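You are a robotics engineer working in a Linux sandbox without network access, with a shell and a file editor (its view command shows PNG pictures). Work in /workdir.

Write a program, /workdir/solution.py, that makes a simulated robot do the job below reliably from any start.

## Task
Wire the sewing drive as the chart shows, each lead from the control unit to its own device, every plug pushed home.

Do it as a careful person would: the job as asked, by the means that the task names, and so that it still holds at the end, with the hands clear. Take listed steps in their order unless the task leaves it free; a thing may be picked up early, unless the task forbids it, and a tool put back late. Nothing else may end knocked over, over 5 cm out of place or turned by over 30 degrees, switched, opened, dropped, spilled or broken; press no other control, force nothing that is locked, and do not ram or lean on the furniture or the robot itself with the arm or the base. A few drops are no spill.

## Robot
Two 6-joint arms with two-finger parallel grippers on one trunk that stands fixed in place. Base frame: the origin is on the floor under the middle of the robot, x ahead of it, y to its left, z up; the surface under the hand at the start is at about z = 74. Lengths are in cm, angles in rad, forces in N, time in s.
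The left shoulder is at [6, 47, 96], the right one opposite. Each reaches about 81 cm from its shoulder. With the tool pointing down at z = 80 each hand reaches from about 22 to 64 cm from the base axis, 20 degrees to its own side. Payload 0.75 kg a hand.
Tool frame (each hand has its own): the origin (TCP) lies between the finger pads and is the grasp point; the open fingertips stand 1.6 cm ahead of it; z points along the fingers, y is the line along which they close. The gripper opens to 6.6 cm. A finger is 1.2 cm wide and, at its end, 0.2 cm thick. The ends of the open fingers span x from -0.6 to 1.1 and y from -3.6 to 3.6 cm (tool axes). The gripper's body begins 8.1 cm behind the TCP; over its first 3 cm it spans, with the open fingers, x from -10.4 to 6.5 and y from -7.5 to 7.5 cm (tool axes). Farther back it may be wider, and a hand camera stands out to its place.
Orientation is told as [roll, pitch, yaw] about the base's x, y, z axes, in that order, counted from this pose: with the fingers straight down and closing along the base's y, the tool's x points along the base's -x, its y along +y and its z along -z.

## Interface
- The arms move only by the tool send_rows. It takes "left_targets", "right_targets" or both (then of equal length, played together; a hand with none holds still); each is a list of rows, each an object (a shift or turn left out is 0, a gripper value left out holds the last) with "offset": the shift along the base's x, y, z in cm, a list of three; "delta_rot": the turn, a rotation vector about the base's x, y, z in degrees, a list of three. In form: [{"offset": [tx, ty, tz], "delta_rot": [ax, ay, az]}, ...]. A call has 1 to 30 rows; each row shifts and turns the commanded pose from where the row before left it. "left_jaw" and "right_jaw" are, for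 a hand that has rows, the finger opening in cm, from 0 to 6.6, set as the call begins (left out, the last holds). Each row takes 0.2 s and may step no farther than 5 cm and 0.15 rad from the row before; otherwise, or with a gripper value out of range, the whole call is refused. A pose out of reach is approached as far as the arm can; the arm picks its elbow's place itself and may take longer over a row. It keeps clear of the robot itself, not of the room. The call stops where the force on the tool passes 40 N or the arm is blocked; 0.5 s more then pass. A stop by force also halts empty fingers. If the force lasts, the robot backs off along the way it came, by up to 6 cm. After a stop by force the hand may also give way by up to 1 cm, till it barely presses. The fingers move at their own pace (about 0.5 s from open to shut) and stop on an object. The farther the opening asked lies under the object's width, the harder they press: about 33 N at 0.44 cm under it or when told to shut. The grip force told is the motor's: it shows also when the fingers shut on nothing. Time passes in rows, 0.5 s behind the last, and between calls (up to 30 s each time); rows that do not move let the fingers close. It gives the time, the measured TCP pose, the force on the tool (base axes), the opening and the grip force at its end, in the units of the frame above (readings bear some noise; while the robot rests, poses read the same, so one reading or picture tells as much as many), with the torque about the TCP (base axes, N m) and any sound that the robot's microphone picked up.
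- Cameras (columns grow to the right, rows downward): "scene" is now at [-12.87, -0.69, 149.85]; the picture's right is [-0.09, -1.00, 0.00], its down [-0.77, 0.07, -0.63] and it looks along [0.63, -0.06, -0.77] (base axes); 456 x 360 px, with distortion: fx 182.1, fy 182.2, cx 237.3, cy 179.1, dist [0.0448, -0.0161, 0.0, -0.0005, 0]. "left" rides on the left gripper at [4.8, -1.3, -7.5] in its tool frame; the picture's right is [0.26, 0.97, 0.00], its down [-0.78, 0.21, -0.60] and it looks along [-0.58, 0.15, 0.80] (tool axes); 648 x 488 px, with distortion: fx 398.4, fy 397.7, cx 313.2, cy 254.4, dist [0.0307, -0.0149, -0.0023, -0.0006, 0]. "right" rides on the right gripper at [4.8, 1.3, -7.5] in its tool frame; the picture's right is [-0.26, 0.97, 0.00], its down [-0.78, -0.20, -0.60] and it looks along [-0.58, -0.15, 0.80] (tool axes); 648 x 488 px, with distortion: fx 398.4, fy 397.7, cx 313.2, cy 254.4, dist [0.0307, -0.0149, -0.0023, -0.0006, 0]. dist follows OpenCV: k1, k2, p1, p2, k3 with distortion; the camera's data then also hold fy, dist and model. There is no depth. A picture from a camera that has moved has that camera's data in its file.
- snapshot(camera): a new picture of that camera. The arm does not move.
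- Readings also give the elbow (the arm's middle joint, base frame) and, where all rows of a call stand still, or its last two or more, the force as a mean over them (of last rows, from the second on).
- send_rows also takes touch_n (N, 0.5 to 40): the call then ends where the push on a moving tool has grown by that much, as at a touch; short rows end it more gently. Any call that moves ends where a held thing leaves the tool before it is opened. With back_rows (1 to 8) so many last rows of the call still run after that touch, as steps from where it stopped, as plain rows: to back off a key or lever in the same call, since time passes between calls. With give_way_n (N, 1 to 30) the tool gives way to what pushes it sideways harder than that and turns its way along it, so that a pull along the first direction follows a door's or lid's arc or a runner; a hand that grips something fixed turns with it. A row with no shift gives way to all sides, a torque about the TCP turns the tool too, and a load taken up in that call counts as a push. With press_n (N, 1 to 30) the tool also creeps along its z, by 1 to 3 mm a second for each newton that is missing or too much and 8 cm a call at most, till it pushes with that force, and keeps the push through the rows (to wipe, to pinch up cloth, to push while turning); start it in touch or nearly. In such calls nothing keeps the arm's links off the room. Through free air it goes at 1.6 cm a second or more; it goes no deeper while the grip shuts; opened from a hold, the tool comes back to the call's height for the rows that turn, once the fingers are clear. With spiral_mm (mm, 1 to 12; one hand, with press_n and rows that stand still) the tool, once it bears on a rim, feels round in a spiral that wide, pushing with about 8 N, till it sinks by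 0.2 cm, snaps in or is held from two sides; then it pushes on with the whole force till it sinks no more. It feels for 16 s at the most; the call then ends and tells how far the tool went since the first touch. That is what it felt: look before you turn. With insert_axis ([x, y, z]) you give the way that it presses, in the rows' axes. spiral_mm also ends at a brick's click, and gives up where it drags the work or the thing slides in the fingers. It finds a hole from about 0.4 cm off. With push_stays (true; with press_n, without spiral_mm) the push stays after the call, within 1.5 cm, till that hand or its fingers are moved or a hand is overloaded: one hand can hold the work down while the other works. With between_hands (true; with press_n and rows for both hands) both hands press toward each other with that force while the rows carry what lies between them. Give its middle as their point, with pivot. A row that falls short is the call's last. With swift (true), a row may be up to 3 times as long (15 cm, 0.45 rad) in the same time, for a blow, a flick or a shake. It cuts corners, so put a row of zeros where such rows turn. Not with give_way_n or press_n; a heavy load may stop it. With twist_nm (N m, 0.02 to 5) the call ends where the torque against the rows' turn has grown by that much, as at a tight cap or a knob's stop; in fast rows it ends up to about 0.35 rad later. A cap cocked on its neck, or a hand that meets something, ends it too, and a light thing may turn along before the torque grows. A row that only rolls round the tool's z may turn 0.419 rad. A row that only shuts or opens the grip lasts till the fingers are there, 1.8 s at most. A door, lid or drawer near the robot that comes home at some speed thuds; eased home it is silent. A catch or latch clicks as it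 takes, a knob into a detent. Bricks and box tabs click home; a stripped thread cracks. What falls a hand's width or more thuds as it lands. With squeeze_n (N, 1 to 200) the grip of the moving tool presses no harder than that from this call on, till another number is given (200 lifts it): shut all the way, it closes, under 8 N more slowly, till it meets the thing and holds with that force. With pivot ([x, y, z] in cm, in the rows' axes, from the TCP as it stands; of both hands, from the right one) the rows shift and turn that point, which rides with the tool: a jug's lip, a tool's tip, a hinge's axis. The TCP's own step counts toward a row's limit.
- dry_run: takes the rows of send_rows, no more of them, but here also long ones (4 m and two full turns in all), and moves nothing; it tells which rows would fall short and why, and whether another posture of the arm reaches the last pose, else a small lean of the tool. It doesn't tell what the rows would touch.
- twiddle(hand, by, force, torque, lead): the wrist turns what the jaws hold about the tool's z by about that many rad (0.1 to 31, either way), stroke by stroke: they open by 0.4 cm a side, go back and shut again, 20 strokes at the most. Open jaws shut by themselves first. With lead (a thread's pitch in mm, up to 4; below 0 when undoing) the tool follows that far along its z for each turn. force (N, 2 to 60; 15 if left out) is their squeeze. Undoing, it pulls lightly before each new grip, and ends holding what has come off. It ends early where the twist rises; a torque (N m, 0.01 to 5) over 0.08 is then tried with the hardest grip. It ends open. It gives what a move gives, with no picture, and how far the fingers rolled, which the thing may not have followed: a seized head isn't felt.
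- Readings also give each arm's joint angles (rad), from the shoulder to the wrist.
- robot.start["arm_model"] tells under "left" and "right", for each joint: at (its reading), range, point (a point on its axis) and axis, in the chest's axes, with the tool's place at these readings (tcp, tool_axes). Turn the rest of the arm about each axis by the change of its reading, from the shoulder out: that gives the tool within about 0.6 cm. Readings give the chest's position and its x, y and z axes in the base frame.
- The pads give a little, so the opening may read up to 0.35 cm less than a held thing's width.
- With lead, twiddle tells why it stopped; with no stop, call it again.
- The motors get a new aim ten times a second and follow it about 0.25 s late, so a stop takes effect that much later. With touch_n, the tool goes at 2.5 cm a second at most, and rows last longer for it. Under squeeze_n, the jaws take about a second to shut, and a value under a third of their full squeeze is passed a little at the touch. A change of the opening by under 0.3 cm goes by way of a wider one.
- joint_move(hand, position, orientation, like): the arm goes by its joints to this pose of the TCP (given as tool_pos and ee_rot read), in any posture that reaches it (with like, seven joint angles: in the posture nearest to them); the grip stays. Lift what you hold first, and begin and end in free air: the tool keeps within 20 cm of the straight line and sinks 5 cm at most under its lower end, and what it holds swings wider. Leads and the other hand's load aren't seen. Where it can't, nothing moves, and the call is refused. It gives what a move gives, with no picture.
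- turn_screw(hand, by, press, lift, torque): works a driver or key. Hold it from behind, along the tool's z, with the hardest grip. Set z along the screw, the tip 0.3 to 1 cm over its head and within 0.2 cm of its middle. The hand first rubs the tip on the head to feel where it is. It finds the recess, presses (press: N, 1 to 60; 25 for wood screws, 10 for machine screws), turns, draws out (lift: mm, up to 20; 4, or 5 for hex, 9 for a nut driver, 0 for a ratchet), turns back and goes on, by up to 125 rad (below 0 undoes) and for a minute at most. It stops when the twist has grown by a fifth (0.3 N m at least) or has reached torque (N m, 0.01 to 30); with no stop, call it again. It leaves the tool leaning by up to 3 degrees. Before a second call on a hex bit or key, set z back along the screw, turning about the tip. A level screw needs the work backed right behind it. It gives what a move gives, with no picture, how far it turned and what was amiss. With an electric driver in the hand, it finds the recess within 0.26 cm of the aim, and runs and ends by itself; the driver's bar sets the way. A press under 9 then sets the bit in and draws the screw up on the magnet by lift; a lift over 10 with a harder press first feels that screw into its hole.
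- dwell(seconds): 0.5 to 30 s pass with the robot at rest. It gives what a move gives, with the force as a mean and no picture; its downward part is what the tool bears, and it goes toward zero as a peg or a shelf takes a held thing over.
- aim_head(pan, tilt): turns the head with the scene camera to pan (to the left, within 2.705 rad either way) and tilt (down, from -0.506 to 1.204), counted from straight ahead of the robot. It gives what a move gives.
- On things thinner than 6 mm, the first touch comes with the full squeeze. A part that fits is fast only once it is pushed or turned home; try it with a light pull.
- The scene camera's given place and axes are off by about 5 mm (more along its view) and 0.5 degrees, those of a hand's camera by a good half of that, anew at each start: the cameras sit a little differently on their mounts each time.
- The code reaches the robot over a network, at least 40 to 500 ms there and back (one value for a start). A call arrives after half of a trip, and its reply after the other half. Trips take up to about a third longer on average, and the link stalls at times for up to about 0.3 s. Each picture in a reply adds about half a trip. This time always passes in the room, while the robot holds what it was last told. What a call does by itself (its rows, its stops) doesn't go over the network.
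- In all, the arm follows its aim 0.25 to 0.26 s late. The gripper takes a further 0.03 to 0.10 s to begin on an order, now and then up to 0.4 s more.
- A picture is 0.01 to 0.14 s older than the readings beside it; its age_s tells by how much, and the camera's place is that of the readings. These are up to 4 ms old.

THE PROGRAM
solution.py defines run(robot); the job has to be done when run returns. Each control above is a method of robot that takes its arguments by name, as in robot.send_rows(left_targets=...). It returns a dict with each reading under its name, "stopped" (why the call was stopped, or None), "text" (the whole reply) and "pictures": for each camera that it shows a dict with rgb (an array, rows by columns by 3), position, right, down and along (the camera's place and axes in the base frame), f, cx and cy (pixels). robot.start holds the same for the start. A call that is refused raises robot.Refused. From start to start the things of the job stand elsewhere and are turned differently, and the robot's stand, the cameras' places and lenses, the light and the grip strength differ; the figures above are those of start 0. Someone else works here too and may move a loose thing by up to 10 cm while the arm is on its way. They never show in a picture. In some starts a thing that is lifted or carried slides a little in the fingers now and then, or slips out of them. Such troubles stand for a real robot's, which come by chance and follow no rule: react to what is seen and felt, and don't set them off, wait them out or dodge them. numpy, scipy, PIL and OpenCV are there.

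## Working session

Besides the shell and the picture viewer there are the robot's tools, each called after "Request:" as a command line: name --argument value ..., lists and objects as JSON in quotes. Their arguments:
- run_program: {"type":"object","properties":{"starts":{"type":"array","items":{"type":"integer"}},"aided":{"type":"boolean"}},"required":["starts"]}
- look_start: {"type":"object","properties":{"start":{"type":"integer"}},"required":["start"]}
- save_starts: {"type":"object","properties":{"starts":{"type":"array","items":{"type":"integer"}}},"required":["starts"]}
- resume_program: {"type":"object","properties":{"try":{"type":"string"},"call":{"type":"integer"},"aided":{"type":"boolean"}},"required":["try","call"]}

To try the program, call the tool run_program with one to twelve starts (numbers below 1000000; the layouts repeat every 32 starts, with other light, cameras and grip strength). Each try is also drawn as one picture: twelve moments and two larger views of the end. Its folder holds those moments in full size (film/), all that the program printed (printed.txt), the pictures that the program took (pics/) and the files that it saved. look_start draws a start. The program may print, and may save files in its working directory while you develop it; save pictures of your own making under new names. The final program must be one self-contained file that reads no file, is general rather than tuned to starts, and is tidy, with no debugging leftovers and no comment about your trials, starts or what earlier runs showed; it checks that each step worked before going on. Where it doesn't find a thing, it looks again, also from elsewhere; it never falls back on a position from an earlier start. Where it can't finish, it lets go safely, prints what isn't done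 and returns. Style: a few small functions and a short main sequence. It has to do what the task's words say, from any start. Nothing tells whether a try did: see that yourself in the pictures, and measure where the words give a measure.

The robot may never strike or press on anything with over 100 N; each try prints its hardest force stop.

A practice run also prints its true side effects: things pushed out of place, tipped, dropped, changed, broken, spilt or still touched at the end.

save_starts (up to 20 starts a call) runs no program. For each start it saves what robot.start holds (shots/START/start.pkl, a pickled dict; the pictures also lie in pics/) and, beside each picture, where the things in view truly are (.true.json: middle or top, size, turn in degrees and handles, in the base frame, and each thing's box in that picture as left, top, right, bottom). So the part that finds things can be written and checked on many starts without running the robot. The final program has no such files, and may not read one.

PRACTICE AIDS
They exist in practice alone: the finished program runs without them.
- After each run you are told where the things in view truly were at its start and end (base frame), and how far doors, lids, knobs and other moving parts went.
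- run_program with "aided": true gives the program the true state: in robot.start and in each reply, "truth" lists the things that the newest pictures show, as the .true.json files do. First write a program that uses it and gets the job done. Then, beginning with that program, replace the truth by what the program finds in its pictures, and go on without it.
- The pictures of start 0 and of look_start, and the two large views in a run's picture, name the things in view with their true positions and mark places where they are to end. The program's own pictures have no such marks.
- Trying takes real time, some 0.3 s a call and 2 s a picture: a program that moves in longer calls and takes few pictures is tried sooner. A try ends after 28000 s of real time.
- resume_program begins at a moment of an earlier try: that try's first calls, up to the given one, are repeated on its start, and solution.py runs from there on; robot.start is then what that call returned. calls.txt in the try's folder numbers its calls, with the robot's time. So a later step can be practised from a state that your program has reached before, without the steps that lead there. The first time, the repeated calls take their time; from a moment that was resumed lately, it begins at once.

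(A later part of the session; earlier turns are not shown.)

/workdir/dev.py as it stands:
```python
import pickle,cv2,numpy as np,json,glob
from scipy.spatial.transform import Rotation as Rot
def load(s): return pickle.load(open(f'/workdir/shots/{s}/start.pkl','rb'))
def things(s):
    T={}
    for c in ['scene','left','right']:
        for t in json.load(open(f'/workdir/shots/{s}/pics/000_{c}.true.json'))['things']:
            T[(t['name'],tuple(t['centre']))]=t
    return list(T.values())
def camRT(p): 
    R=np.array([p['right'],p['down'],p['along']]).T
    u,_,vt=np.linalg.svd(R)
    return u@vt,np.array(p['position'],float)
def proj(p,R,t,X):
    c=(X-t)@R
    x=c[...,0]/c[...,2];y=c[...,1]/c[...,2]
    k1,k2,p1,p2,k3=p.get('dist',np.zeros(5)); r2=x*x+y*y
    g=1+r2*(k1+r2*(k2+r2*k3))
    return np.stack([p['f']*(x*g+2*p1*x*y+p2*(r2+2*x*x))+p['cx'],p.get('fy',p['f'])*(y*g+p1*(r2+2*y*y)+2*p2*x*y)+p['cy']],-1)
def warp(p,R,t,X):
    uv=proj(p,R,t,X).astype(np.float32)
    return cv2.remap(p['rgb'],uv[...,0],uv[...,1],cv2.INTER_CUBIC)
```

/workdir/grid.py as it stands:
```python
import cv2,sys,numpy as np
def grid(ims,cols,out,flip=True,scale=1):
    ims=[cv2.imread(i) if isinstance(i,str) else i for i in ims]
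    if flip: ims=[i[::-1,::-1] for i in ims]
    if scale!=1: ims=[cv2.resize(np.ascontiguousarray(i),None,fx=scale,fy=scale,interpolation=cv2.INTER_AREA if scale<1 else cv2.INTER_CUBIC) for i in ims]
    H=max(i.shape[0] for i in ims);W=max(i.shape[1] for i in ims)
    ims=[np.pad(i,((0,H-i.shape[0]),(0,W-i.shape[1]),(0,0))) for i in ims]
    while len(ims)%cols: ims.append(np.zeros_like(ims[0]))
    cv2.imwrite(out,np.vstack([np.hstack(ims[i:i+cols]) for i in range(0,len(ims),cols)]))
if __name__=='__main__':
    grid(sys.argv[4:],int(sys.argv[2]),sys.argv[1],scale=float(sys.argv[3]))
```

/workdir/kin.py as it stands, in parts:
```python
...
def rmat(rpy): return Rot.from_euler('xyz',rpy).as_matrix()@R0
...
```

```bash
cd /workdir; cat > sfm.py <<'E'
from dev import *
import sys
from scipy.optimize import least_squares
from scipy.sparse import lil_matrix
D=pickle.load(open(f'runs/004_start{sys.argv[1]}/log.pkl','rb')); L=D['log']
sift=cv2.SIFT_create(1200,contrastThreshold=.03)
F=[]
for e in L:
    p=e['pic']; g=cv2.cvtColor(p['rgb'],cv2.COLOR_RGB2GRAY)
    k,d=sift.detectAndCompute(g,None)
    uv=np.array([x.pt for x in k])-.25
    K=np.array([[p['f'],0,p['cx']],[0,p['fy'],p['cy']],[0,0,1]])
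    n=cv2.undistortPoints(uv[:,None],K,p['dist'])[:,0]
    F.append((n,d,*camRT(p)))
par={}
def find(a):
    while par.setdefault(a,a)!=a: a=par[a]
    return a
bf=cv2.BFMatcher()
for i in range(len(L)):
    for j in range(i):
        a,b=F[i],F[j]
        if np.linalg.norm(a[3]-b[3])>28 or np.linalg.norm(a[3]-b[3])<2: continue
        m=[x for x,y in bf.knnMatch(a[1],b[1],k=2) if x.distance<.7*y.distance]
        if len(m)<20: continue
        A=a[0][[x.queryIdx for x in m]];B=b[0][[x.trainIdx for x in m]]
        keep=np.linalg.norm(A-B,axis=1)>.01
        if keep.sum()<20: continue
        E,inl=cv2.findEssentialMat(A[keep],B[keep],np.eye(3),cv2.RANSAC,.999,.002)
        if inl is None or inl.sum()<18: continue
        for x,ok in zip(np.array(m)[keep],inl.ravel()):
            if ok: par[find((i,x.queryIdx))]=find((j,x.trainIdx))
tr={}
for a in list(par): tr.setdefault(find(a),[]).append(a)
tr=[t for t in tr.values() if len(t)>=3 and len({a[0] for a in t})==len(t)]
P=[];obs=[]
for t in tr:
    A=np.zeros((3,3));b=np.zeros(3)
    for i,k in t:
        d=F[i][2]@np.r_[F[i][0][k],1];d/=np.linalg.norm(d);M=np.eye(3)-np.outer(d,d);A+=M;b+=M@F[i][3]
    if np.linalg.eigvalsh(A)[0]<.02: continue
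    X=np.linalg.solve(A,b)
    c=np.array([(X-F[i][3])@F[i][2] for i,k in t])
    if c[:,2].min()<6 or c[:,2].max()>70 or np.abs(c[:,:2]/c[:,2:]-[F[i][0][k] for i,k in t]).max()>.15: continue
    obs+=[(i,len(P),*F[i][0][k]) for i,k in t];P.append(X)
obs=np.array(obs);P=np.array(P);ci=obs[:,0].astype(int);pi=obs[:,1].astype(int)
print(len(P),len(obs),np.bincount(ci))
Rs=np.array([f[2] for f in F]);ts=np.array([f[3] for f in F]);t0=ts.copy();Rr=Rs.copy();n=len(F)
import scipy.sparse as sp, scipy.sparse.linalg as sl
def skew(v): 
    z=0*v[:,0];return np.stack([z,-v[:,2],v[:,1],v[:,2],z,-v[:,0],-v[:,1],v[:,0],z],1).reshape(-1,3,3)
for it,sc in enumerate([30,30,20,10,10,5,5,3,2,2,1,1,1,.7,.7,.7,.7]):
    d=P[pi]-ts[ci];c=np.einsum('ni,nij->nj',d,Rs[ci]);r=(c[:,:2]/c[:,2:]-obs[:,2:])*400
    Jp=np.zeros((len(c),2,3));Jp[:,0,0]=Jp[:,1,1]=1/c[:,2];Jp[:,:,2]=-c[:,:2]/c[:,2:]**2;Jp=400*Jp@Rs[ci].transpose(0,2,1)
    w=1/np.sqrt(1+(r**2).sum(1)/sc**2)/sc
    Jx=np.concatenate([-Jp,Jp@skew(d),Jp],2)*w[:,None,None]
    cols=np.concatenate([ci[:,None]*6+np.arange(6),n*6+pi[:,None]*3+np.arange(3)],1)
    Jm=sp.csr_matrix((Jx.ravel(),(np.repeat(np.arange(2*len(c)),9),np.repeat(cols[:,None],2,1).ravel())),shape=(2*len(c),n*6+len(P)*3))
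    W=np.r_[np.tile([1,1,1,300,300,300],n),np.full(len(P)*3,1e-2)]
    e=np.r_[np.c_[ts-t0,Rot.from_matrix(Rs@Rr.transpose(0,2,1)).as_rotvec()].ravel(),np.zeros(len(P)*3)]
    x=sl.spsolve((Jm.T@Jm+sp.diags(W)).tocsc(),-Jm.T@(r*w[:,None]).ravel()-W*e)
    a=x[:n*6].reshape(n,6);ts+=a[:,:3];Rs=Rot.from_rotvec(a[:,3:]).as_matrix()@Rs;P+=x[n*6:].reshape(-1,3)
    print(it,np.median(np.linalg.norm(r,axis=1)).round(2),end=' | ')
err=np.linalg.norm(r,axis=1)
good=np.bincount(ci,err<1,n)
gp=np.bincount(pi,err>1.5)==0
pickle.dump(dict(R=Rs,t=ts,P=P[gp],good=good),open(f'sfm{sys.argv[1]}.pkl','wb'))
print(good, gp.sum())
for i in range(0,n,6): print(i,good[i],(ts[i]-t0[i]).round(2),np.degrees(Rot.from_matrix(Rs[i]@Rr[i].T).as_rotvec()).round(1))
E
time python3 sfm.py 0
```

```text
893 4969 [ 41  36  27  36  91 115 108  30 132  80   9 197   2 112   2 109  38  76
   9 134   2  88 150  92  33  60  11 142   1  59  15  57   0   1  31   1
  12   1  10  36  55 157  24  69   0   0 208   6 148  38  99   0  27  14
  42   6 117  70  21   7  27  59 123  12  46  71 118   0 217   0   0   0
  59  23 149   0  77  37 142   9  86  22  14   0 123  86  73   0  71  31]
0 8.55 | 1 2.07 | 2 1.71 | 3 1.18 | 4 0.69 | 5 0.63 | 6 0.4 | 7 0.38 | 8 0.3 | 9 0.27 | 10 0.27 | 11 0.24 | 12 0.23 | 13 0.23 | 14 0.22 | 15 0.22 | 16 0.21 | [ 31.  35.  25.  33.  80. 104.  98.  28. 116.  70.   7. 190.   2. 104.
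   2. 102.  37.  72.   9. 120.   2.  83. 144.  85.  29.  55.   9. 130.
   1.  53.  14.  50.   0.   1.  24.   1.  10.   1.  10.  33.  48. 148.
  20.  60.   0.   0. 195.   6. 131.  30.  85.   0.  21.  14.  37.   6.
 107.  67.  20.   6.  23.  57. 116.  12.  39.  69. 111.   0. 202.   0.
   0.   0.  54.  18. 141.   0.  72.  32. 136.   7.  75.  20.  12.   0.
 115.  82.  70.   0.  66.  31.] 746
0 31.0 [-1.27 -0.16  0.19] [-1.4 -0.2 -1.4]
6 98.0 [-1.05 -0.24  0.11] [-2.2 -1.2 -0.8]
12 2.0 [ 0.03 -0.15 -0.03] [-0.4  0.1 -0.8]
18 9.0 [-0.93  0.39 -0.22] [-1.2 -3.   0.7]
24 29.0 [-1.11  0.2   0.03] [-0.8 -3.   0.7]
30 14.0 [-0.97  0.08  0.  ] [-2.2 -1.3 -0.8]
36 10.0 [-1.08 -0.01  0.26] [-1.8  0.  -0.9]
42 20.0 [-0.91  0.    0.07] [-1.9 -1.2 -0.6]
48 131.0 [0.89 0.16 0.01] [ 0.2  1.6 -4. ]
54 37.0 [ 1.01 -0.28  0.  ] [ 0.9  1.8 -4.2]
60 23.0 [ 1.15 -0.02  0.01] [ 0.9  1.  -4.3]
66 111.0 [ 1.29 -0.41  0.01] [ 1.9  0.4 -4.3]
72 54.0 [1.01 0.37 0.02] [ 0.9  1.8 -4.5]
78 136.0 [1.31 0.27 0.03] [ 2.3  1.4 -4.6]
84 115.0 [1.33 0.27 0.07] [ 2.5  1.2 -4.5]
real	6m37.111s
user	6m29.820s
sys	0m7.220s
```

```bash
cd /workdir; cat > mos.py <<'E'
from dev import *
D=pickle.load(open('runs/004_start0/log.pkl','rb')); L=D['log']; S=pickle.load(open('sfm0.pkl','rb'))
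P=S['P'];rng=np.random.default_rng(0)
def plane(P,n0):
    best=None
    for _ in range(3000):
        a=P[rng.choice(len(P),3,replace=False)];n=np.cross(a[1]-a[0],a[2]-a[0]);n/=np.linalg.norm(n)
        if abs(n@n0)<.98: continue
        m=np.abs((P-a[0])@n)<.08
        if best is None or m.sum()>best.sum(): best=m
    c=P[best].mean(0);n=np.linalg.svd(P[best]-c)[2][2];n*=np.sign(n@n0);print(best.sum(),c,n,np.ptp(P[best],axis=0))
    return c,n
cf,nf=plane(P[P[:,0]<51],np.array([1.,0,0])); cc,nc=plane(P[P[:,2]>81],np.array([.8,0,-.6]))
print('chart lean',np.degrees(np.arccos(nf@nc)))
ey=np.cross(nf,nc);ey/=np.linalg.norm(ey);ey*=np.sign(ey[1]);ez=np.cross(nf,ey);B=np.c_[nf,ey,ez];print(B)
o=np.array([48,-7.5,74.]);o-=nf*((o-cf)@nf)
R=B.T@S['R'];t=(S['t']-o)@B;cc=(cc-o)@B;nc=nc@B;print(cc,nc)
pickle.dump(dict(R=R,t=t,good=S['good']),open('sfm0r.pkl','wb'))
def mosaic(X,n):
    st=[]
    for i,e in enumerate(L):
        if S['good'][i]<25: continue
        p=e['pic'];uv=proj(p,R[i],t[i],X);im=warp(p,R[i],t[i],X).astype(np.float32)
        c=(X-t[i])@R[i]
        ok=(uv[...,0]>0)&(uv[...,0]<647)&(uv[...,1]>0)&(uv[...,1]<487)&(c[...,2]>0)&(np.abs(c[...,:2]).max(-1)<c[...,2])&(np.linalg.norm(c,axis=-1)<(30 if n==0 else 45))
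        g=im.mean(-1);g[~ok]=np.nan;st.append(g.astype(np.float16))
    st=np.array(st);k=np.isfinite(st).sum(0);st.sort(0)
    return np.nan_to_num(np.take_along_axis(st,(k*.7).astype(int)[None],0)[0]).astype(np.uint8)
def axes(im,ys,zs,step):
    im=cv2.cvtColor(im,cv2.COLOR_GRAY2BGR)
    for y in range(int(ys[-1]),int(ys[0])+1):
        k=int(np.argmin(abs(ys-y)));cv2.line(im,(k,0),(k,8),(0,0,255))
        if y%step==0: cv2.putText(im,str(y),(k-8,22),0,.45,(0,0,255))
    for z in range(int(zs[-1]),int(zs[0])+1):
        k=int(np.argmin(abs(zs-z)));cv2.line(im,(0,k),(8,k),(0,0,255));cv2.putText(im,str(z),(10,k+4),0,.45,(0,0,255))
    return im
out=[]
for y0 in [45,15,-15]:
    ys=y0-np.arange(1600)*.02;zs=8-np.arange(450)*.02
    Z,Y=np.meshgrid(zs,ys,indexing='ij');out.append(axes(mosaic(np.stack([0*Y,Y,Z],-1),0),ys,zs,1))
cv2.imwrite('v/a.png',np.vstack(out))
up=np.cross(nc,[0,1,0]);foot=cc-up*cc[2]/up[2];foot[1]=0;print('foot',foot,up)
ys=20-np.arange(1600)*.03;zs=35-np.arange(1200)*.03
Z,Y=np.meshgrid(zs,ys,indexing='ij');cv2.imwrite('v/b.png',axes(mosaic(foot+Y[...,None]*[0,1,0]+Z[...,None]*up,1),ys,zs,2))
E
time python3 mos.py
```

```text
96 [47.66633247 -6.22504982 78.57301741] [ 0.99885595  0.02857119 -0.03834679] [ 2.21620854 78.81593306  5.72460554]
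372 [ 62.16468421 -10.78204462  85.72312012] [ 0.8637898   0.02751363 -0.50310057] [10.61307988 37.50160018 18.08131494]
chart lean 28.008251978446182
[[ 0.99885595 -0.02836277  0.03850119]
 [ 0.02857119  0.99957988 -0.00487373]
 [-0.03834679  0.00596818  0.99924667]]
[14.0773827  -3.61244977 12.27564178] [ 8.82879968e-01 -7.58815166e-20 -4.69598724e-01]
foot [7.54804019 0.         0.        ] [ 0.46959872 -0.          0.88287997]/workdir/mos.py:7: RuntimeWarning: invalid value encountered in divide
  a=P[rng.choice(len(P),3,replace=False)];n=np.cross(a[1]-a[0],a[2]-a[0]);n/=np.linalg.norm(n)
/workdir/dev.py:21: RuntimeWarning: overflow encountered in cast
  uv=proj(p,R,t,X).astype(np.float32)

real	3m0.653s
user	2m47.844s
sys	0m5.796s
```

View /workdir/v/a.png

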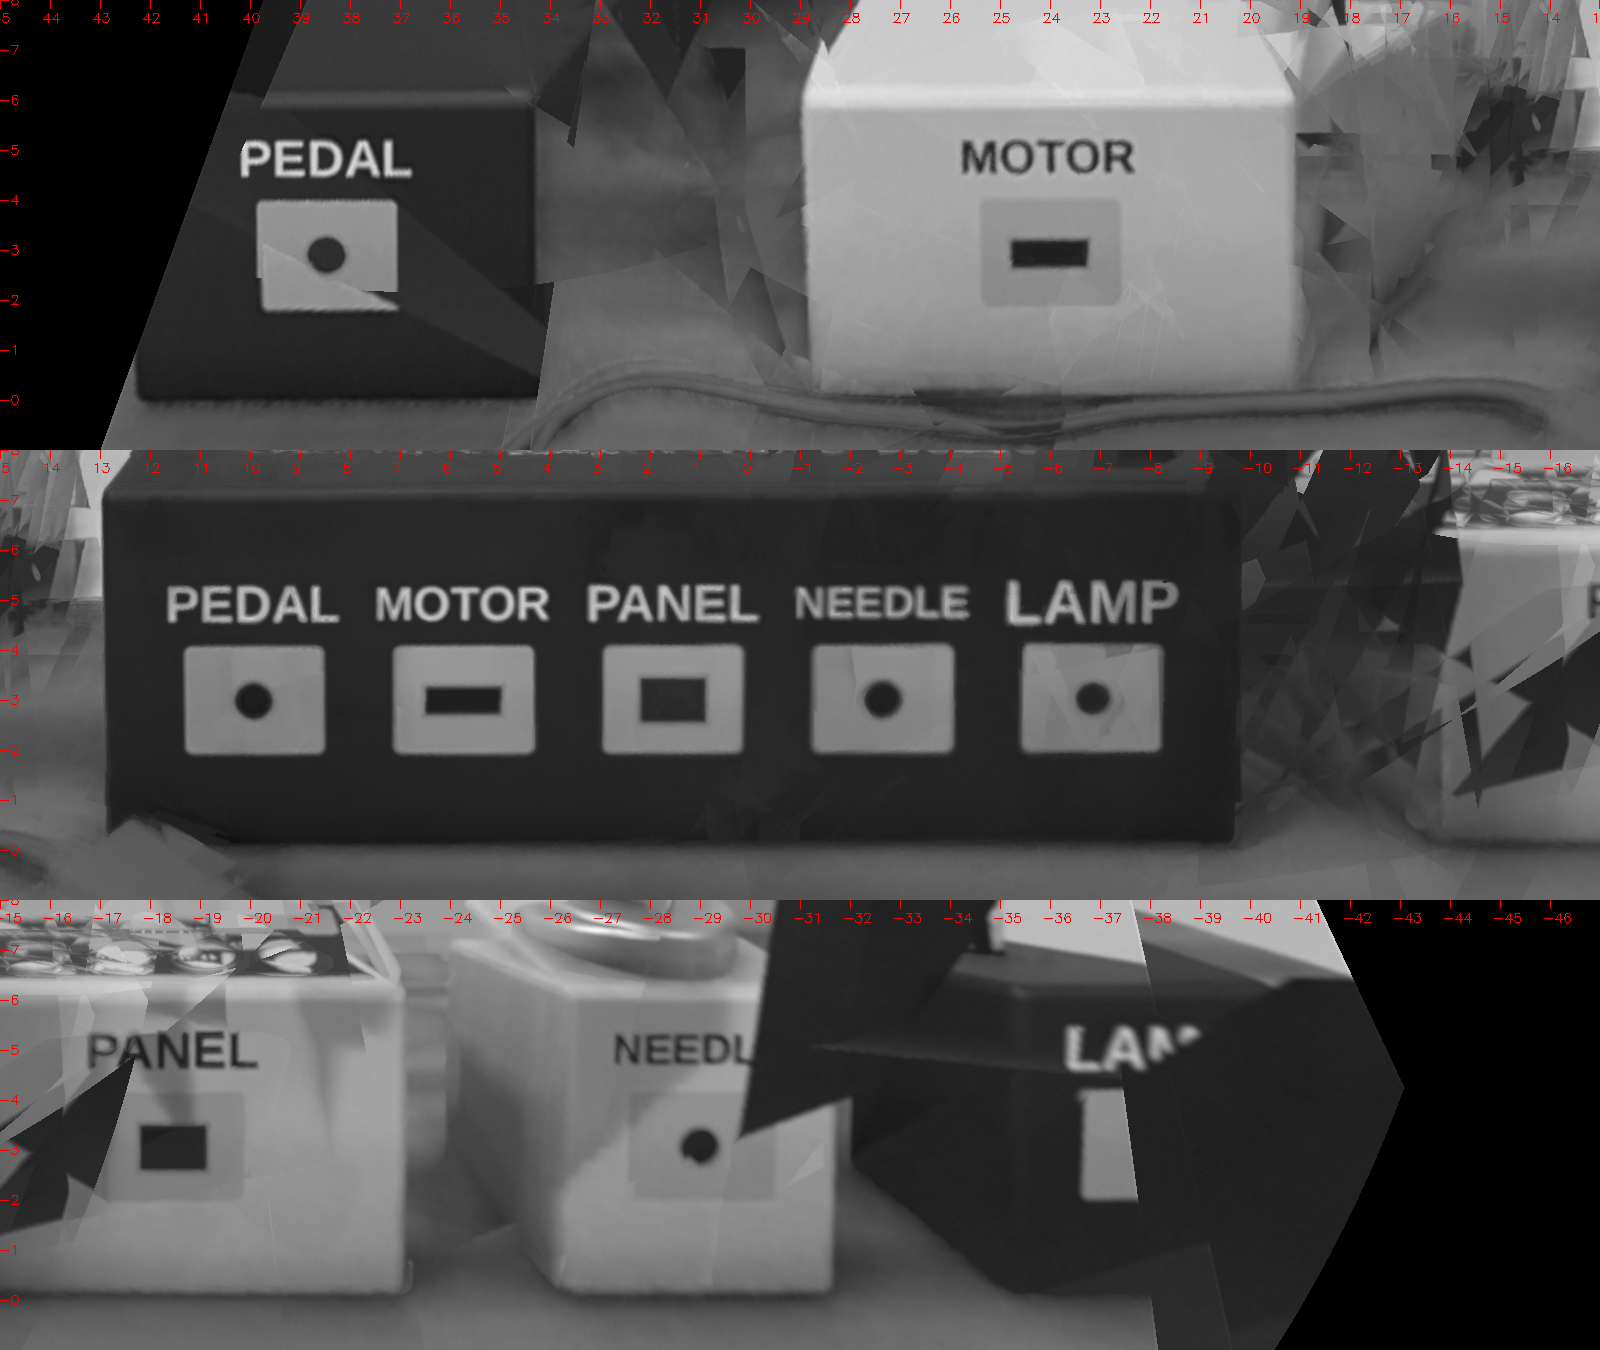

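View /workdir/v/b.png

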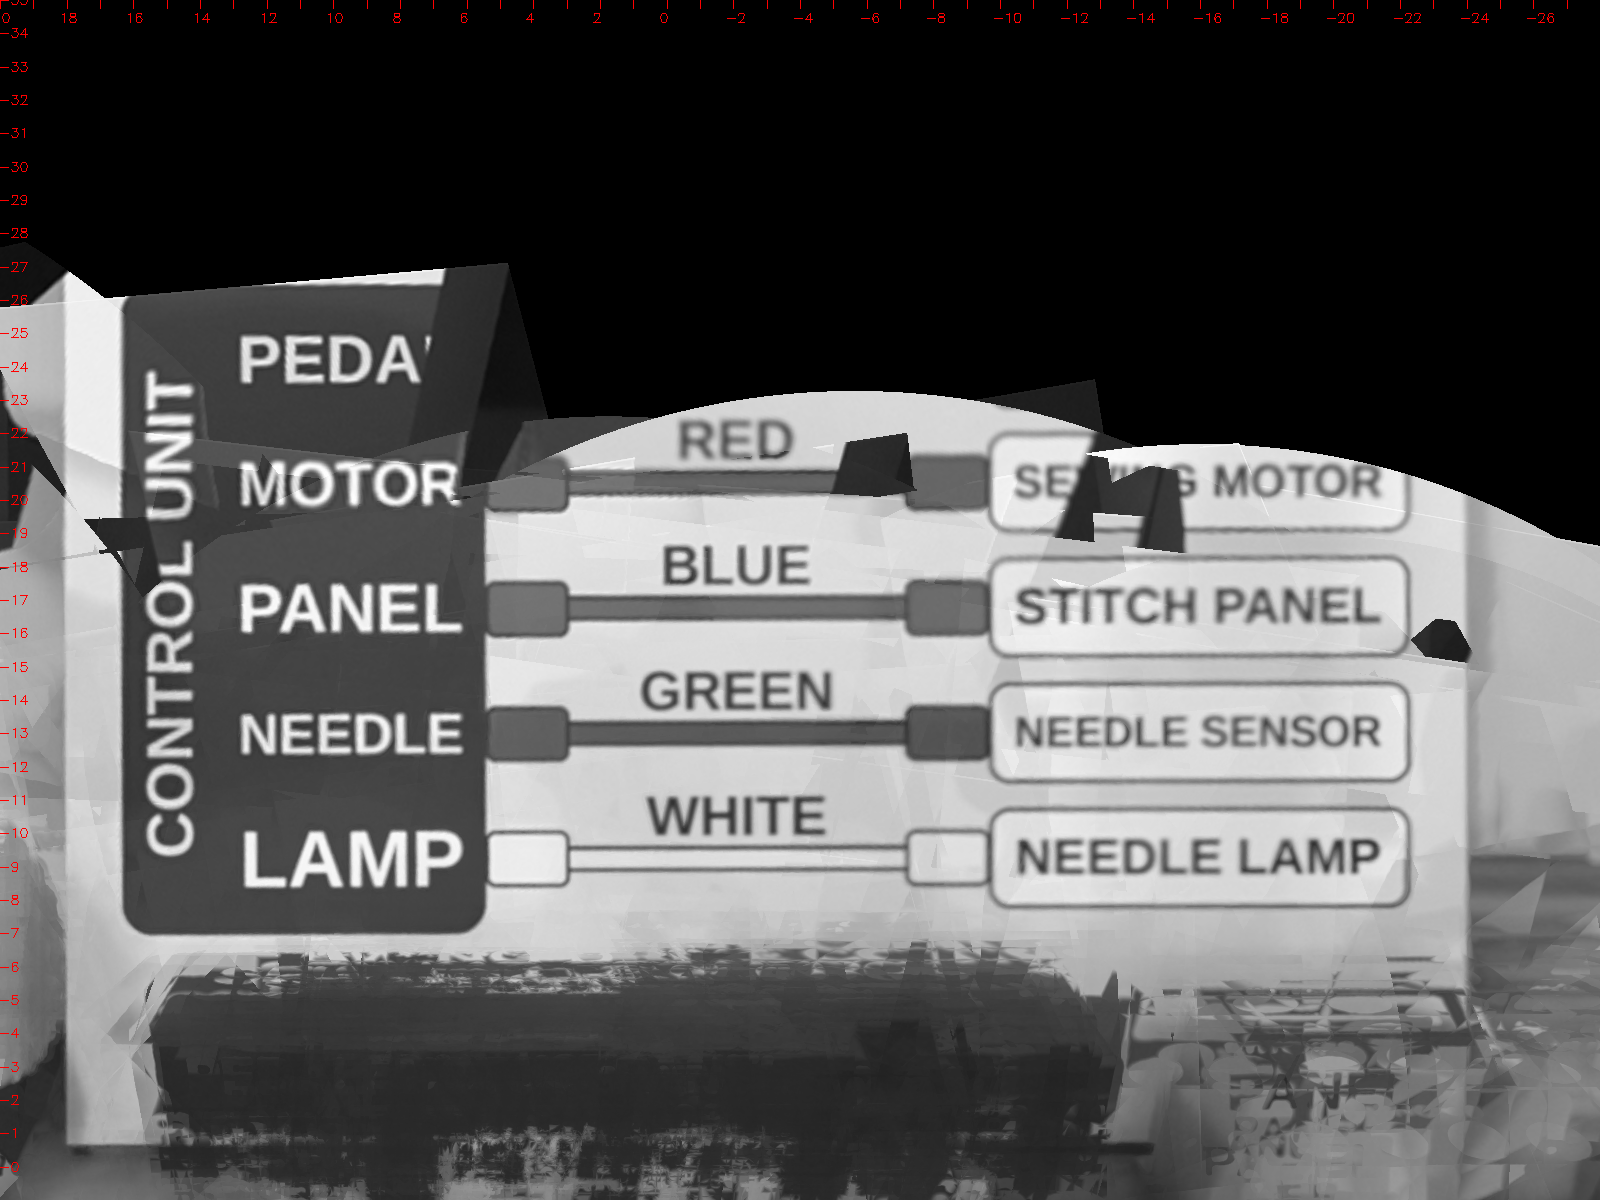

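```bash
cd /workdir; cat > t1.py <<'E'
from dev import *
from grid import grid
from kin import *
D=pickle.load(open('runs/004_start2/log.pkl','rb')); L=D['log']
out=[]
for h in ['left','right']:
    for w in [6.6,1.5,0]:
        es=[e for e in L if e['h']==h and abs(e['read'][h+'_width']-w)<.3]
        im=np.percentile(np.array([e['pic']['rgb'] for e in es]),85,axis=0)
        im=(255*(im/255)**.6).astype(np.uint8)
        e=es[0];R,t=camRT(e['pic']);Rt=rmat(e['read'][h+'_ee_rot']);pt=np.array(e['read'][h+'_tool_pos'])
        Rc=Rt.T@R;tc=Rt.T@(t-pt);w=e['read'][h+'_width']
        print(h,w,tc.round(2),Rc.T.round(4).tolist())
        for sg in (1,-1):
            pts=np.array([[x,sg*(w/2+y),z] for x,y,z in [(-.6,0,1.6),(.6,0,1.6),(.6,.3,1.6),(1.9,0,-3),(1.9,2.0,-3),(-1.9,0,-3),(-1.9,2.,-3)]])
            uv=proj(e['pic'],Rc,tc,pts)
            cv2.polylines(im,[cv2.convexHull(uv.astype(np.int32))],True,(255,0,0))
            for u in uv: cv2.circle(im,tuple(u.astype(int)),2,(0,255,0),-1)
        out.append(im[...,::-1])
grid(out,3,'v/a.png')
E
python3 t1.py
```

```text
left 6.59 [ 4.77 -1.24 -7.47] [[0.2562, 0.9666, 0.0004], [-0.7749, 0.2057, -0.5977], [-0.5778, 0.1528, 0.8017]]
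left 1.45 [ 4.79 -1.25 -7.49] [[0.255, 0.9669, -0.0003], [-0.7755, 0.2043, -0.5974], [-0.5775, 0.1525, 0.802]]
left 0.0 [ 4.75 -1.29 -7.52] [[0.2562, 0.9666, 0.0015], [-0.7753, 0.2064, -0.597], [-0.5774, 0.1518, 0.8022]]
right 6.6 [ 4.82  1.3  -7.43] [[-0.2557, 0.9667, -0.0002], [-0.7755, -0.2053, -0.597], [-0.5772, -0.1526, 0.8022]]
right 1.49 [ 4.81  1.29 -7.43] [[-0.257, 0.9664, -0.0013], [-0.7748, -0.2068, -0.5974], [-0.5776, -0.1525, 0.802]]
right 0.0 [ 4.86  1.25 -7.41] [[-0.254, 0.9672, -0.0], [-0.776, -0.2038, -0.5969], [-0.5773, -0.1516, 0.8023]]
```

View /workdir/v/a.png

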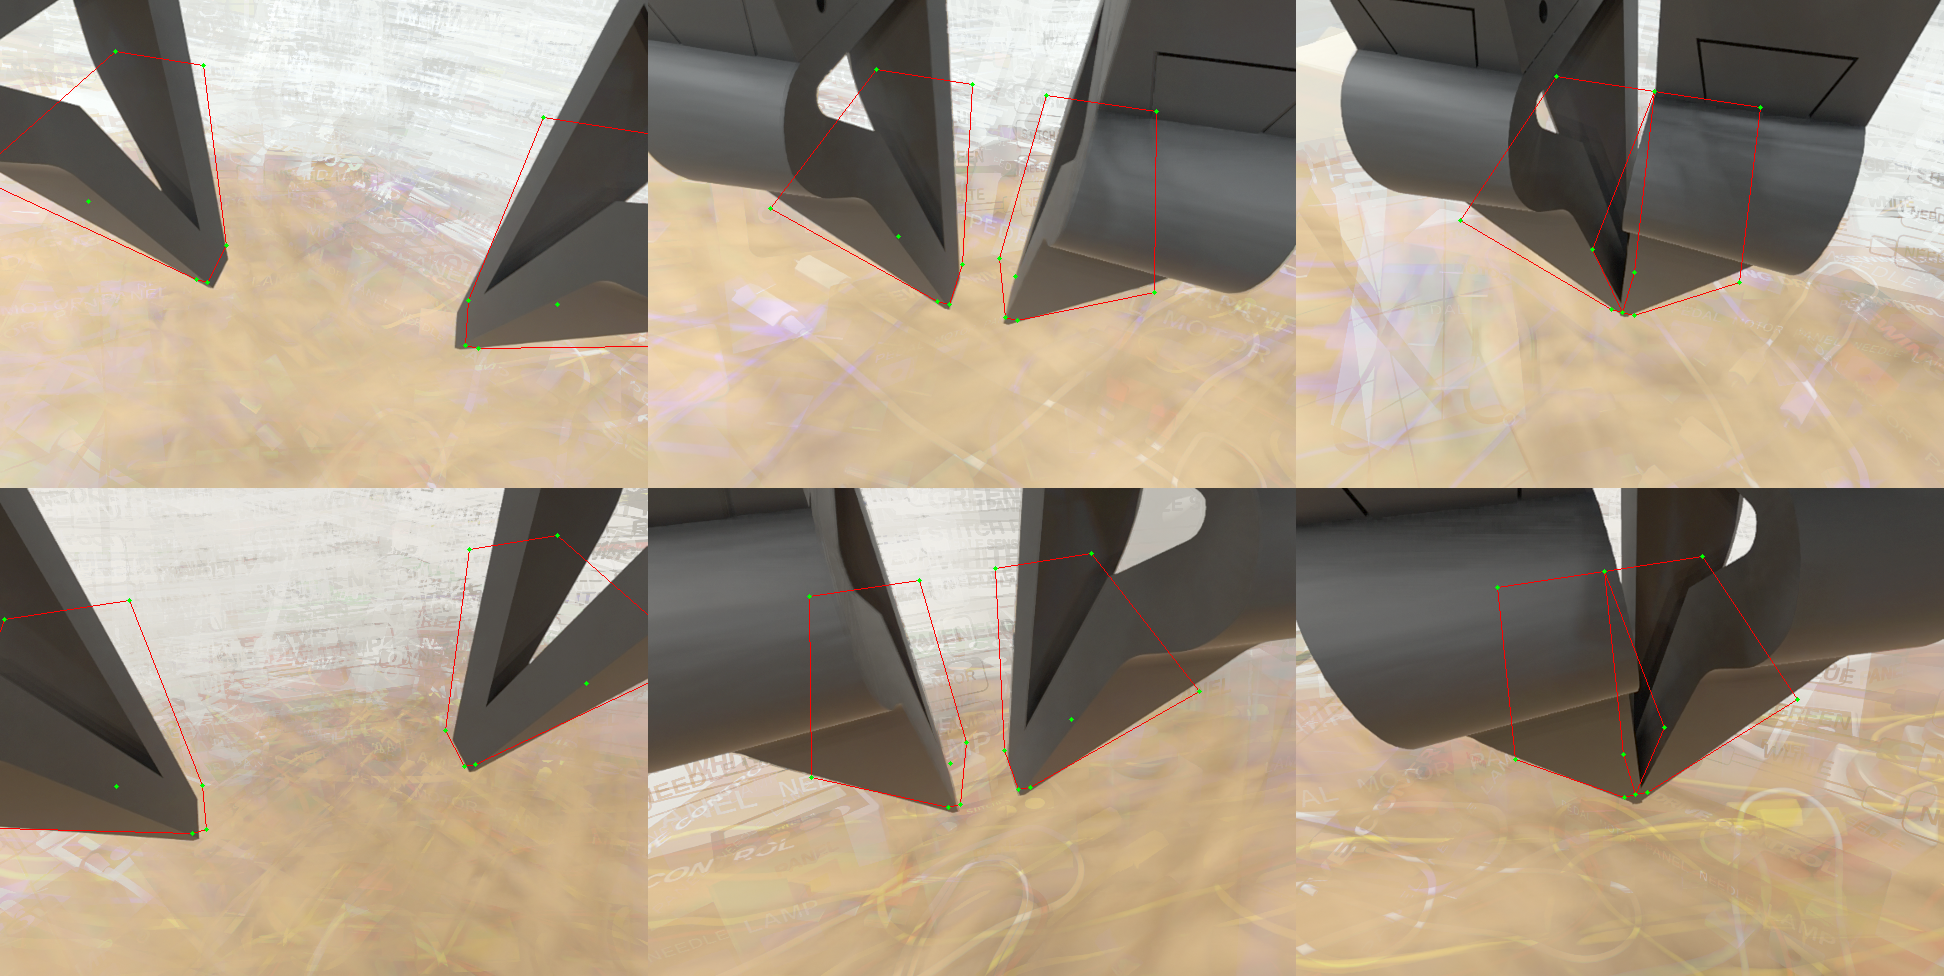

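```bash
cd /workdir; cat > t2.py <<'E'
from dev import *
p=load(0)['pictures']['left']
K=np.array([[p['f'],0,p['cx']],[0,p['fy'],p['cy']],[0,0,1]])
Rc=np.array([[0.2562, 0.9666, 0.0004], [-0.7749, 0.2057, -0.5977], [-0.5778, 0.1528, 0.8017]]).T;tc=np.array([4.77,-1.26,-7.49])
def tri(obs,sg):
    A=np.zeros((3,3));b=np.zeros(3)
    for w,(u,v) in obs:
        n=cv2.undistortPoints(np.array([[[647.-u,487.-v]]]),K,p['dist'])[0,0];d=Rc@np.r_[n,1];d/=np.linalg.norm(d)
        M=np.eye(3)-np.outer(d,d);A+=M;b+=M@(tc-[0,sg*w/2,0])
    print((np.linalg.solve(A,b)*[1,sg,1]).round(2))
tri([(0,(504,275)),(1.45,(595,292))],-1)
tri([(0,(561,58)),(0,(561,58)),(1.45,(648,72))],-1)
tri([(0,(402,40)),(1.45,(510,53))],-1)
tri([(0,(329,230)),(1.45,(398,243))],-1)
tri([(0,(64,50)),(0,(64,50)),(1.45,(0,41))],1)
tri([(0,(100,190)),(1.45,(45,180))],1)
tri([(6.6,(213,288)),(1.45,(302,309)),(0,(329,316))],1)
tri([(6.6,(456,348)),(1.45,(357,324))],-1)
tri([(6.6,(227,259)),(1.45,(311,277))],1)
tri([(6.6,(199,231)),(1.45,(297,251))],1)
tri([(6.6,(485,294)),(1.45,(368,272))],-1)
tri([(6.6,(80,106)),(1.45,(226,131)),(0,(261,135))],1)
E
python3 t2.py
```

```text
[ 2.66  2.23 -4.49]
[ 0.92  2.36 -5.52]
[ 1.98  1.01 -6.06]
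[ 2.34  0.57 -4.17]
[ 1.85  2.18 -5.45]
[ 2.41  2.15 -4.07]
[0.44 0.02 2.24]
[0.36 0.01 2.45]
[-0.64  0.12  2.4 ]
[-0.21  0.26  0.53]
[-0.03  0.08  0.32]
[ 0.23  1.09 -3.32]
```

```bash
cd /workdir; cat > trk.py <<'E'
import numpy as np, cv2
from scipy.spatial.transform import Rotation as Rot
from scipy.ndimage import map_coordinates
def rv(v): return Rot.from_rotvec(v).as_matrix()
def logr(R): return Rot.from_matrix(R).as_rotvec()
def unit(v): return v/np.linalg.norm(v,axis=-1,keepdims=True)
def project(p,c):
    z=np.maximum(c[...,2],.3);x=np.clip(c[...,0]/z,-1.6,1.6);y=np.clip(c[...,1]/z,-1.6,1.6)
    k1,k2,p1,p2,k3=p['dist']; r2=np.minimum(x*x+y*y,1.5)
    g=1+r2*(k1+r2*(k2+r2*k3))
    return np.stack([p['f']*(x*g+2*p1*x*y+p2*(r2+2*x*x))+p['cx'],p['fy']*(y*g+p1*(r2+2*y*y)+2*p2*x*y)+p['cy']],-1)
G=dict(sz=2.9,pw=1.4,ph=1.08,y=[8.4,4.2,0,-4.2,-8.4,36.9,22.5,-20.,-30.5,-39.5],
  holes=dict(jack=(.37,),flat=(.76,.28),sq=(.66,.44),barrel=(.33,)),
  boxes=[(0,11.3,7.1,5.,1),(36.9,4.1,6.,5.,1),(22.5,4.9,6.,5.,0),(-20,4.6,6.1,5.,0),(-30.5,2.7,6.,5.,0),(-39.5,2.9,6.,5.,1)],
  foot=[7.85,-4.55,.45],lean=28.)
KINDS=['jack','flat','sq','jack','barrel']*2
def model(G=G):
    out=[];names=[]
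    def seg(o,U,V,a,b,n,pol,sig,name,step=.35,trim=.15):
        a,b=np.array(a,float),np.array(b,float);L=np.linalg.norm(b-a);k=max(2,int(L/step));trim=min(trim,L/4)
        for s in np.linspace(trim,L-trim,k)/L:
            q=a+(b-a)*s;t=(b-a)/L
            out.append([*(o+q[0]*U+q[1]*V),*(t[0]*U+t[1]*V),*(n[0]*U+n[1]*V),pol,sig]);names.append(name)
    def rect(o,U,V,c,w,h,pol,sig,name,sides='lrtb',**k):
        y,z=c
        for s,a,b,n in (('l',(y+w,z-h),(y+w,z+h),(1,0)),('r',(y-w,z-h),(y-w,z+h),(-1,0)),('t',(y-w,z+h),(y+w,z+h),(0,1)),('b',(y-w,z-h),(y+w,z-h),(0,-1))):
            if s in sides: seg(o,U,V,a,b,n,pol,sig,name+'.'+s,**k)
    o=np.zeros(3);U=np.array([0,1.,0]);V=np.array([0,0,1.])
    for i,(y,kind) in enumerate(zip(G['y'],KINDS)):
        rect(o,U,V,(y,G['sz']),G['pw'],G['ph'],-1 if i not in (6,7,8) else 1,.01 if i not in (6,7,8) else .02,f'plate{i}')
        hs=G['holes'][kind]
        if len(hs)==2: rect(o,U,V,(y,G['sz']),*hs,1,.01,f'hole{i}',step=.2,trim=.1)
        else:
            for j,a in enumerate(np.arange(12)*np.pi/6):
                n=np.cos(a)*U+np.sin(a)*V
                out.append([*(y*U+G['sz']*V+hs[0]*n),*np.cross([1,0,0],n),*n,1,.01]);names.append(f'hole{i}.'+'lltttrrrbbbl'[j])
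    for i,(y,w,h,d,dark) in enumerate(G['boxes']):
        rect(o,U,V,(y,h/2),w,h/2,1 if dark else -1,.06,f'box{i}',sides='lrb',step=.6,trim=.4)
        rect(o,U,V,(y,h/2-.06),w,h/2-.06,1,.1,f'box{i}',sides='t',step=.8,trim=.4)
    a=np.radians(G['lean']);V=np.array([np.sin(a),0,np.cos(a)]);o=np.array(G['foot'])
    k=dict(step=.7,trim=.7)
    rect(o,U,V,(13.85,16.0),5.42,9.7,1,.03,'cpanel',sides='lb',**k)
    rect(o,U,V,(0,15.),21.,15.,-1,.05,'csheet',sides='lr',step=1.5,trim=.7)
    for r in range(5):
        v=8.56+3.73*r
        seg(o,U,V,(8.43,v+1),(8.43,v+2.7),(-1,0),1,.03,'cpanel.r',step=.6)
        if r:
            rect(o,U,V,(.9,v),5.,.37,1,.03,f'cbar{r}',sides='b',**k)
            for u in (7.15,-5.35): rect(o,U,V,(u,v),1.25,.84,1,.03,f'cplug{r}{u>0}',sides='tb',step=.6,trim=.35)
        rect(o,U,V,(-12.9,v),6.3,1.5,1,.03,f'cbox{r}',sides='tbr',step=1.,trim=.7)
    A=np.array(out)
    return dict(P=A[:,:3],T=A[:,3:6],N=A[:,6:9],pol=A[:,9],sig=A[:,10],name=np.array(names))
FINGER=[np.array([(x,y,z) for x in (-.7,.65) for y,z in((-.03,1.9),(.3,1.9))]+[(-1.4,-.03,-3),(-1.4,2.2,-3),(2,0,-3),(2,2.2,-3),(-2,0,-7),(-2,3,-7),(2.1,.2,-5.5),(2.1,2.4,-5.5)]),
        np.array([(1.9+.95*np.cos(a),y,-4.9+.95*np.sin(a)) for a in np.arange(12)*np.pi/6 for y in (.5,2.5)]+[(2,.9,-6.6),(1,3.2,-6.6),(2,3.2,-6.6)])]
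def finger_mask(p,Rc,tc,w):
    m=np.zeros(p['rgb'].shape[:2],np.uint8)
    for sg in (1,-1):
        for part in FINGER:
            X=(part+[0,w/2,0])*[1,sg,1]
            X=np.concatenate([(X[:,None]*s+X[None]*(1-s)).reshape(-1,3) for s in (0,.2,.5)])
            c=(X-tc)@Rc
            cv2.fillConvexPoly(m,cv2.convexHull(project(p,c[(c[:,2]>.8)&(np.abs(c[:,:2]).max(1)<1.6*c[:,2])]).astype(np.int32)),1)
    return cv2.dilate(m,np.ones((13,13),np.uint8))>0
def visible(M,p,R,t,mask,G=G):
    c=(M['P']-t)@R;uv=project(p,c);H,W=mask.shape
    ok=(c[:,2]>3)&(uv[:,0]>4)&(uv[:,0]<W-5)&(uv[:,1]>4)&(uv[:,1]<H-5)
    ij=np.clip(uv,0,[W-1,H-1]).astype(int);ok&=~mask[ij[:,1],ij[:,0]]
    d=t-M['P'];behind=M['P'][:,0]>1
    for y,w,h,dep,_ in G['boxes']:
        a=(np.array([0,y-w-.3,0])-M['P'])/(d+1e-9);b=(np.array([dep+.5,y+w+.3,h+.4])-M['P'])/(d+1e-9)
        ok&=~(behind&(np.minimum(a,b).max(1)<np.maximum(a,b).min(1)))
    return ok
def normals(p,P,T,N,R,t):
    c=(P-t)@R;uv=project(p,c);tt=unit(project(p,c+.02*T@R)-uv);n=tt[:,::-1]*[1,-1]
    n*=np.sign(((project(p,c+.02*N@R)-uv)*n).sum(1))[:,None]
    return c,uv,n
def jac(p,c,n,R):
    g=np.c_[n*p['f']/c[:,2:],-(n*c[:,:2]).sum(1)*p['f']/c[:,2]**2]@R.T
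    return np.c_[-g,np.cross(g,c@R.T)]
class View:
    def __init__(s,p,mask):
        s.p,s.mask=p,mask
        g=cv2.cvtColor(p['rgb'],cv2.COLOR_RGB2GRAY).astype(np.float32)
        s.g=cv2.GaussianBlur(g,(0,0),.9)
        s.gx=cv2.Sobel(s.g,cv2.CV_32F,1,0,ksize=3)/8;s.gy=cv2.Sobel(s.g,cv2.CV_32F,0,1,ksize=3)/8
        s.level=cv2.GaussianBlur(g,(0,0),2.5)+25
    def response(s,uv,n,pol,offs):
        q=(uv[:,None]+offs[None,:,None]*n[:,None]).astype(np.float32)
        f=lambda a:cv2.remap(a,q[...,0],q[...,1],cv2.INTER_LINEAR)
        gx,gy=f(s.gx),f(s.gy);n=n*pol[:,None]
        a=gx*n[:,:1]+gy*n[:,1:];b=gx*n[:,1:]-gy*n[:,:1]
        return a,np.where(np.abs(b)<.5*a,a,0)/(f(s.level)+1)*(f(s.mask.astype(np.float32))<.5)
    def channels(s):
        if not hasattr(s,'ch'):
            m=np.hypot(s.gx,s.gy);a=np.arctan2(s.gy,s.gx);e=np.clip((m/s.level-.008)/.05,0,1)**.5*~s.mask;s.ch=[]
            for k in range(16):
                c=(e*(np.cos(a-k*np.pi/8)>.93)).astype(np.float32)
                c=cv2.GaussianBlur(cv2.dilate(c,np.ones((5,5),np.uint8)),(0,0),2.)[::4,::4]
                s.ch.append(np.pad(c-cv2.blur(c,(15,15)),40))
            s.ch=np.array(s.ch)
        return s.ch
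def search(V,M,hyps,reach):
    ch=V.channels();k=reach//4;res=[]
    win=np.lib.stride_tricks.sliding_window_view(ch,(2*k+1,2*k+1),axis=(1,2))
    for R,t in hyps:
        ok=visible(M,V.p,R,t,np.zeros_like(V.mask))
        if ok.sum()<10: continue
        c,uv,n=normals(V.p,M['P'][ok],M['T'][ok],M['N'][ok],R,t);n=n*M['pol'][ok,None]
        b=np.round(np.arctan2(n[:,1],n[:,0])*8/np.pi).astype(int)%16;ij=np.round(uv/4).astype(int)+40-k
        S=win[b,ij[:,1],ij[:,0]].sum(0)
        for _ in range(2):
            j,i=np.unravel_index(S.argmax(),S.shape);d=4*np.array([i-k,j-k])
            m=np.median(uv,axis=0);ray=lambda u:unit(np.array([(u[0]-V.p['cx'])/V.p['f'],(u[1]-V.p['cy'])/V.p['f'],1]))
            res.append((S[j,i],R@rv(np.cross(ray(m+d),ray(m))),t));S[max(j-3,0):j+4,max(i-3,0):i+4]=-9e9
    return sorted(res,key=lambda r:-r[0])
def refine(V,M,R,t,prior,gates=(8,6,4,3,2,1.5,1.2,1.2)):
    R0,t0,Wp=prior
    for gate in gates:
        ok=np.flatnonzero(visible(M,V.p,R,t,V.mask))
        if len(ok)<10: return None
        c,uv,n=normals(V.p,M['P'][ok],M['T'][ok],M['N'][ok],R,t)
        offs=np.arange(-2*gate-2,2*gate+2.1,.5);a,q=V.response(uv,n,M['pol'][ok],offs)
        peak=(a[:,1:-1]>=a[:,:-2])&(a[:,1:-1]>a[:,2:])
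        st=np.clip((q[:,1:-1]-.006)/.04,0,1)**.5*peak
        j=(st*np.exp(-.5*(offs[1:-1]/gate)**2)).argmax(1);i=np.arange(len(j));w=st[i,j]
        l,m,r=a[i,j],a[i,j+1],a[i,j+2];d=offs[j+1]+.25*np.clip((r-l)/np.maximum(2*m-l-r,1e-6),-1,1)
        Jm=jac(V.p,c,n,R);sig=np.hypot(.4,M['sig'][ok]*V.p['f']/c[:,2]);e=np.r_[t-t0,logr(R@R0.T)];x=np.zeros(6)
        for _ in range(4):
            s=np.maximum(gate/2,sig);rho=1/(1+((d-Jm@x)/s)**2)**2
            W=w*rho/np.maximum(sig,gate/3)**2/4
            H=Jm.T@(Jm*W[:,None]);x=np.linalg.solve(H+Wp,Jm.T@(W*d)-Wp@e)
        t=t+x[:3];R=rv(x[3:])@R
    res=d-Jm@x;hit=w*np.exp(-.5*(res/(sig+.3))**2)
    return dict(R=R,t=t,H=H,score=hit.sum(),share=hit.mean(),idx=ok,res=res,w=w,J=Jm,c=c,n=n,W=W,uv=uv)
E
cat > t3.py <<'E'
from dev import *
from trk import *
from kin import rmat
from grid import grid
import sys,time
M=model();print(len(M['P']))
def mount(e):
    h=e['h'];R,t=camRT(e['pic']);Rt=rmat(e['read'][h+'_ee_rot']);pt=np.array(e['read'][h+'_tool_pos'])
    return Rt.T@R,Rt.T@(t-pt)
def draw(V,f):
    im=V.p['rgb'][...,::-1].copy();im[V.mask]=im[V.mask]*.7+[60,0,0]
    if f:
        for u,w,r in zip(f['uv'],f['w'],f['res']): cv2.circle(im,tuple(np.round(u).astype(int)),1,(0,255,0) if w>.1 and abs(r)<1.5 else (0,0,255),-1)
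    return im
if __name__=='__main__':
  for s in sys.argv[1:]:
    D=pickle.load(open(f'runs/004_start{s}/log.pkl','rb')); L=D['log'];c=D['chart'];o=np.array([c[0]-16.9,c[1]+4.5,74])
    ims=[];F=[];t00=time.time()
    for i,e in enumerate(L):
        p=e['pic'];R,t=camRT(p);t=t-o;h=e['h']
        V=View(p,finger_mask(p,*mount(e),e['read'][h+'_width']))
        hy=[(R@rv([0,0,np.radians(a)]),t+R[:,2]*d) for a in (-6,-3,0,3,6) for d in (-1.4,-.7,0,.7,1.4)]
        Wp=np.diag([1,1,1,300,300,300.])
        fs=[f for f in (refine(V,M,a,b,(R,t,Wp)) for _,a,b in search(V,M,hy,80)[:4]) if f]
        f=max(fs,key=lambda f:f['score']) if fs else None
        F.append(f);im=np.ascontiguousarray(draw(V,f)[::-1,::-1])
        if f: cv2.putText(im,f"{i} {f['score']:.0f} {f['share']:.2f} {(f['t']-t).round(1)} {np.degrees(logr(f['R']@R.T)).round(1)}",(5,20),0,.7,(0,255,255),2)
        ims.append(im)
    print(s,time.time()-t00,[round(f['share'],2) if f else 0 for f in F].__repr__().replace('np.float64',''))
    pickle.dump(F,open(f'fit{s}.pkl','wb'))
    grid(ims[22:34],4,'v/a.png',False,.75)
E
python3 t3.py 2
```

```text
1056
2 44.561936378479004 [(0.77), (0.85), (0.22), (0.77), (0.81), (0.75), (0.91), (0.86), (0.94), (0.71), (0.41), (0.76), (0.79), (0.77), (0.85), (0.75), (0.76), (0.69), (0.89), (0.76), (0.84), (0.77), (0.62), (0.88), (0.89), (0.79), (0.79), (0.79), (0.79), (0.93), (0.06), (0.92), (0.87), (0.92), (0.75), (0.91), (0.84), (0.88), (0.89), (0.9), (0.17), (0.91), (0.04), (0.8), (0.94), (0.86), (0.66), (0.85), (0.66), (0.19), (0.66), (0.79), (0.84), (0.76), (0.69), (0.15), (0.79), (0.7), (0.6), (0.07), (0.81), (0.68), (0.79), (0.72), (0.84), (0.82), (0.86), (0.91), (0.77), (0.17), (0.75), (0.85), (0.83), (0.57), (0.8), (0.35), (0.78), (0.78), (0.78), (0.85), (0.75), (0.87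), (0.73), (0.78), (0.87), (0.56), (0.66), (0.68), (0.72), (0.77)]
```

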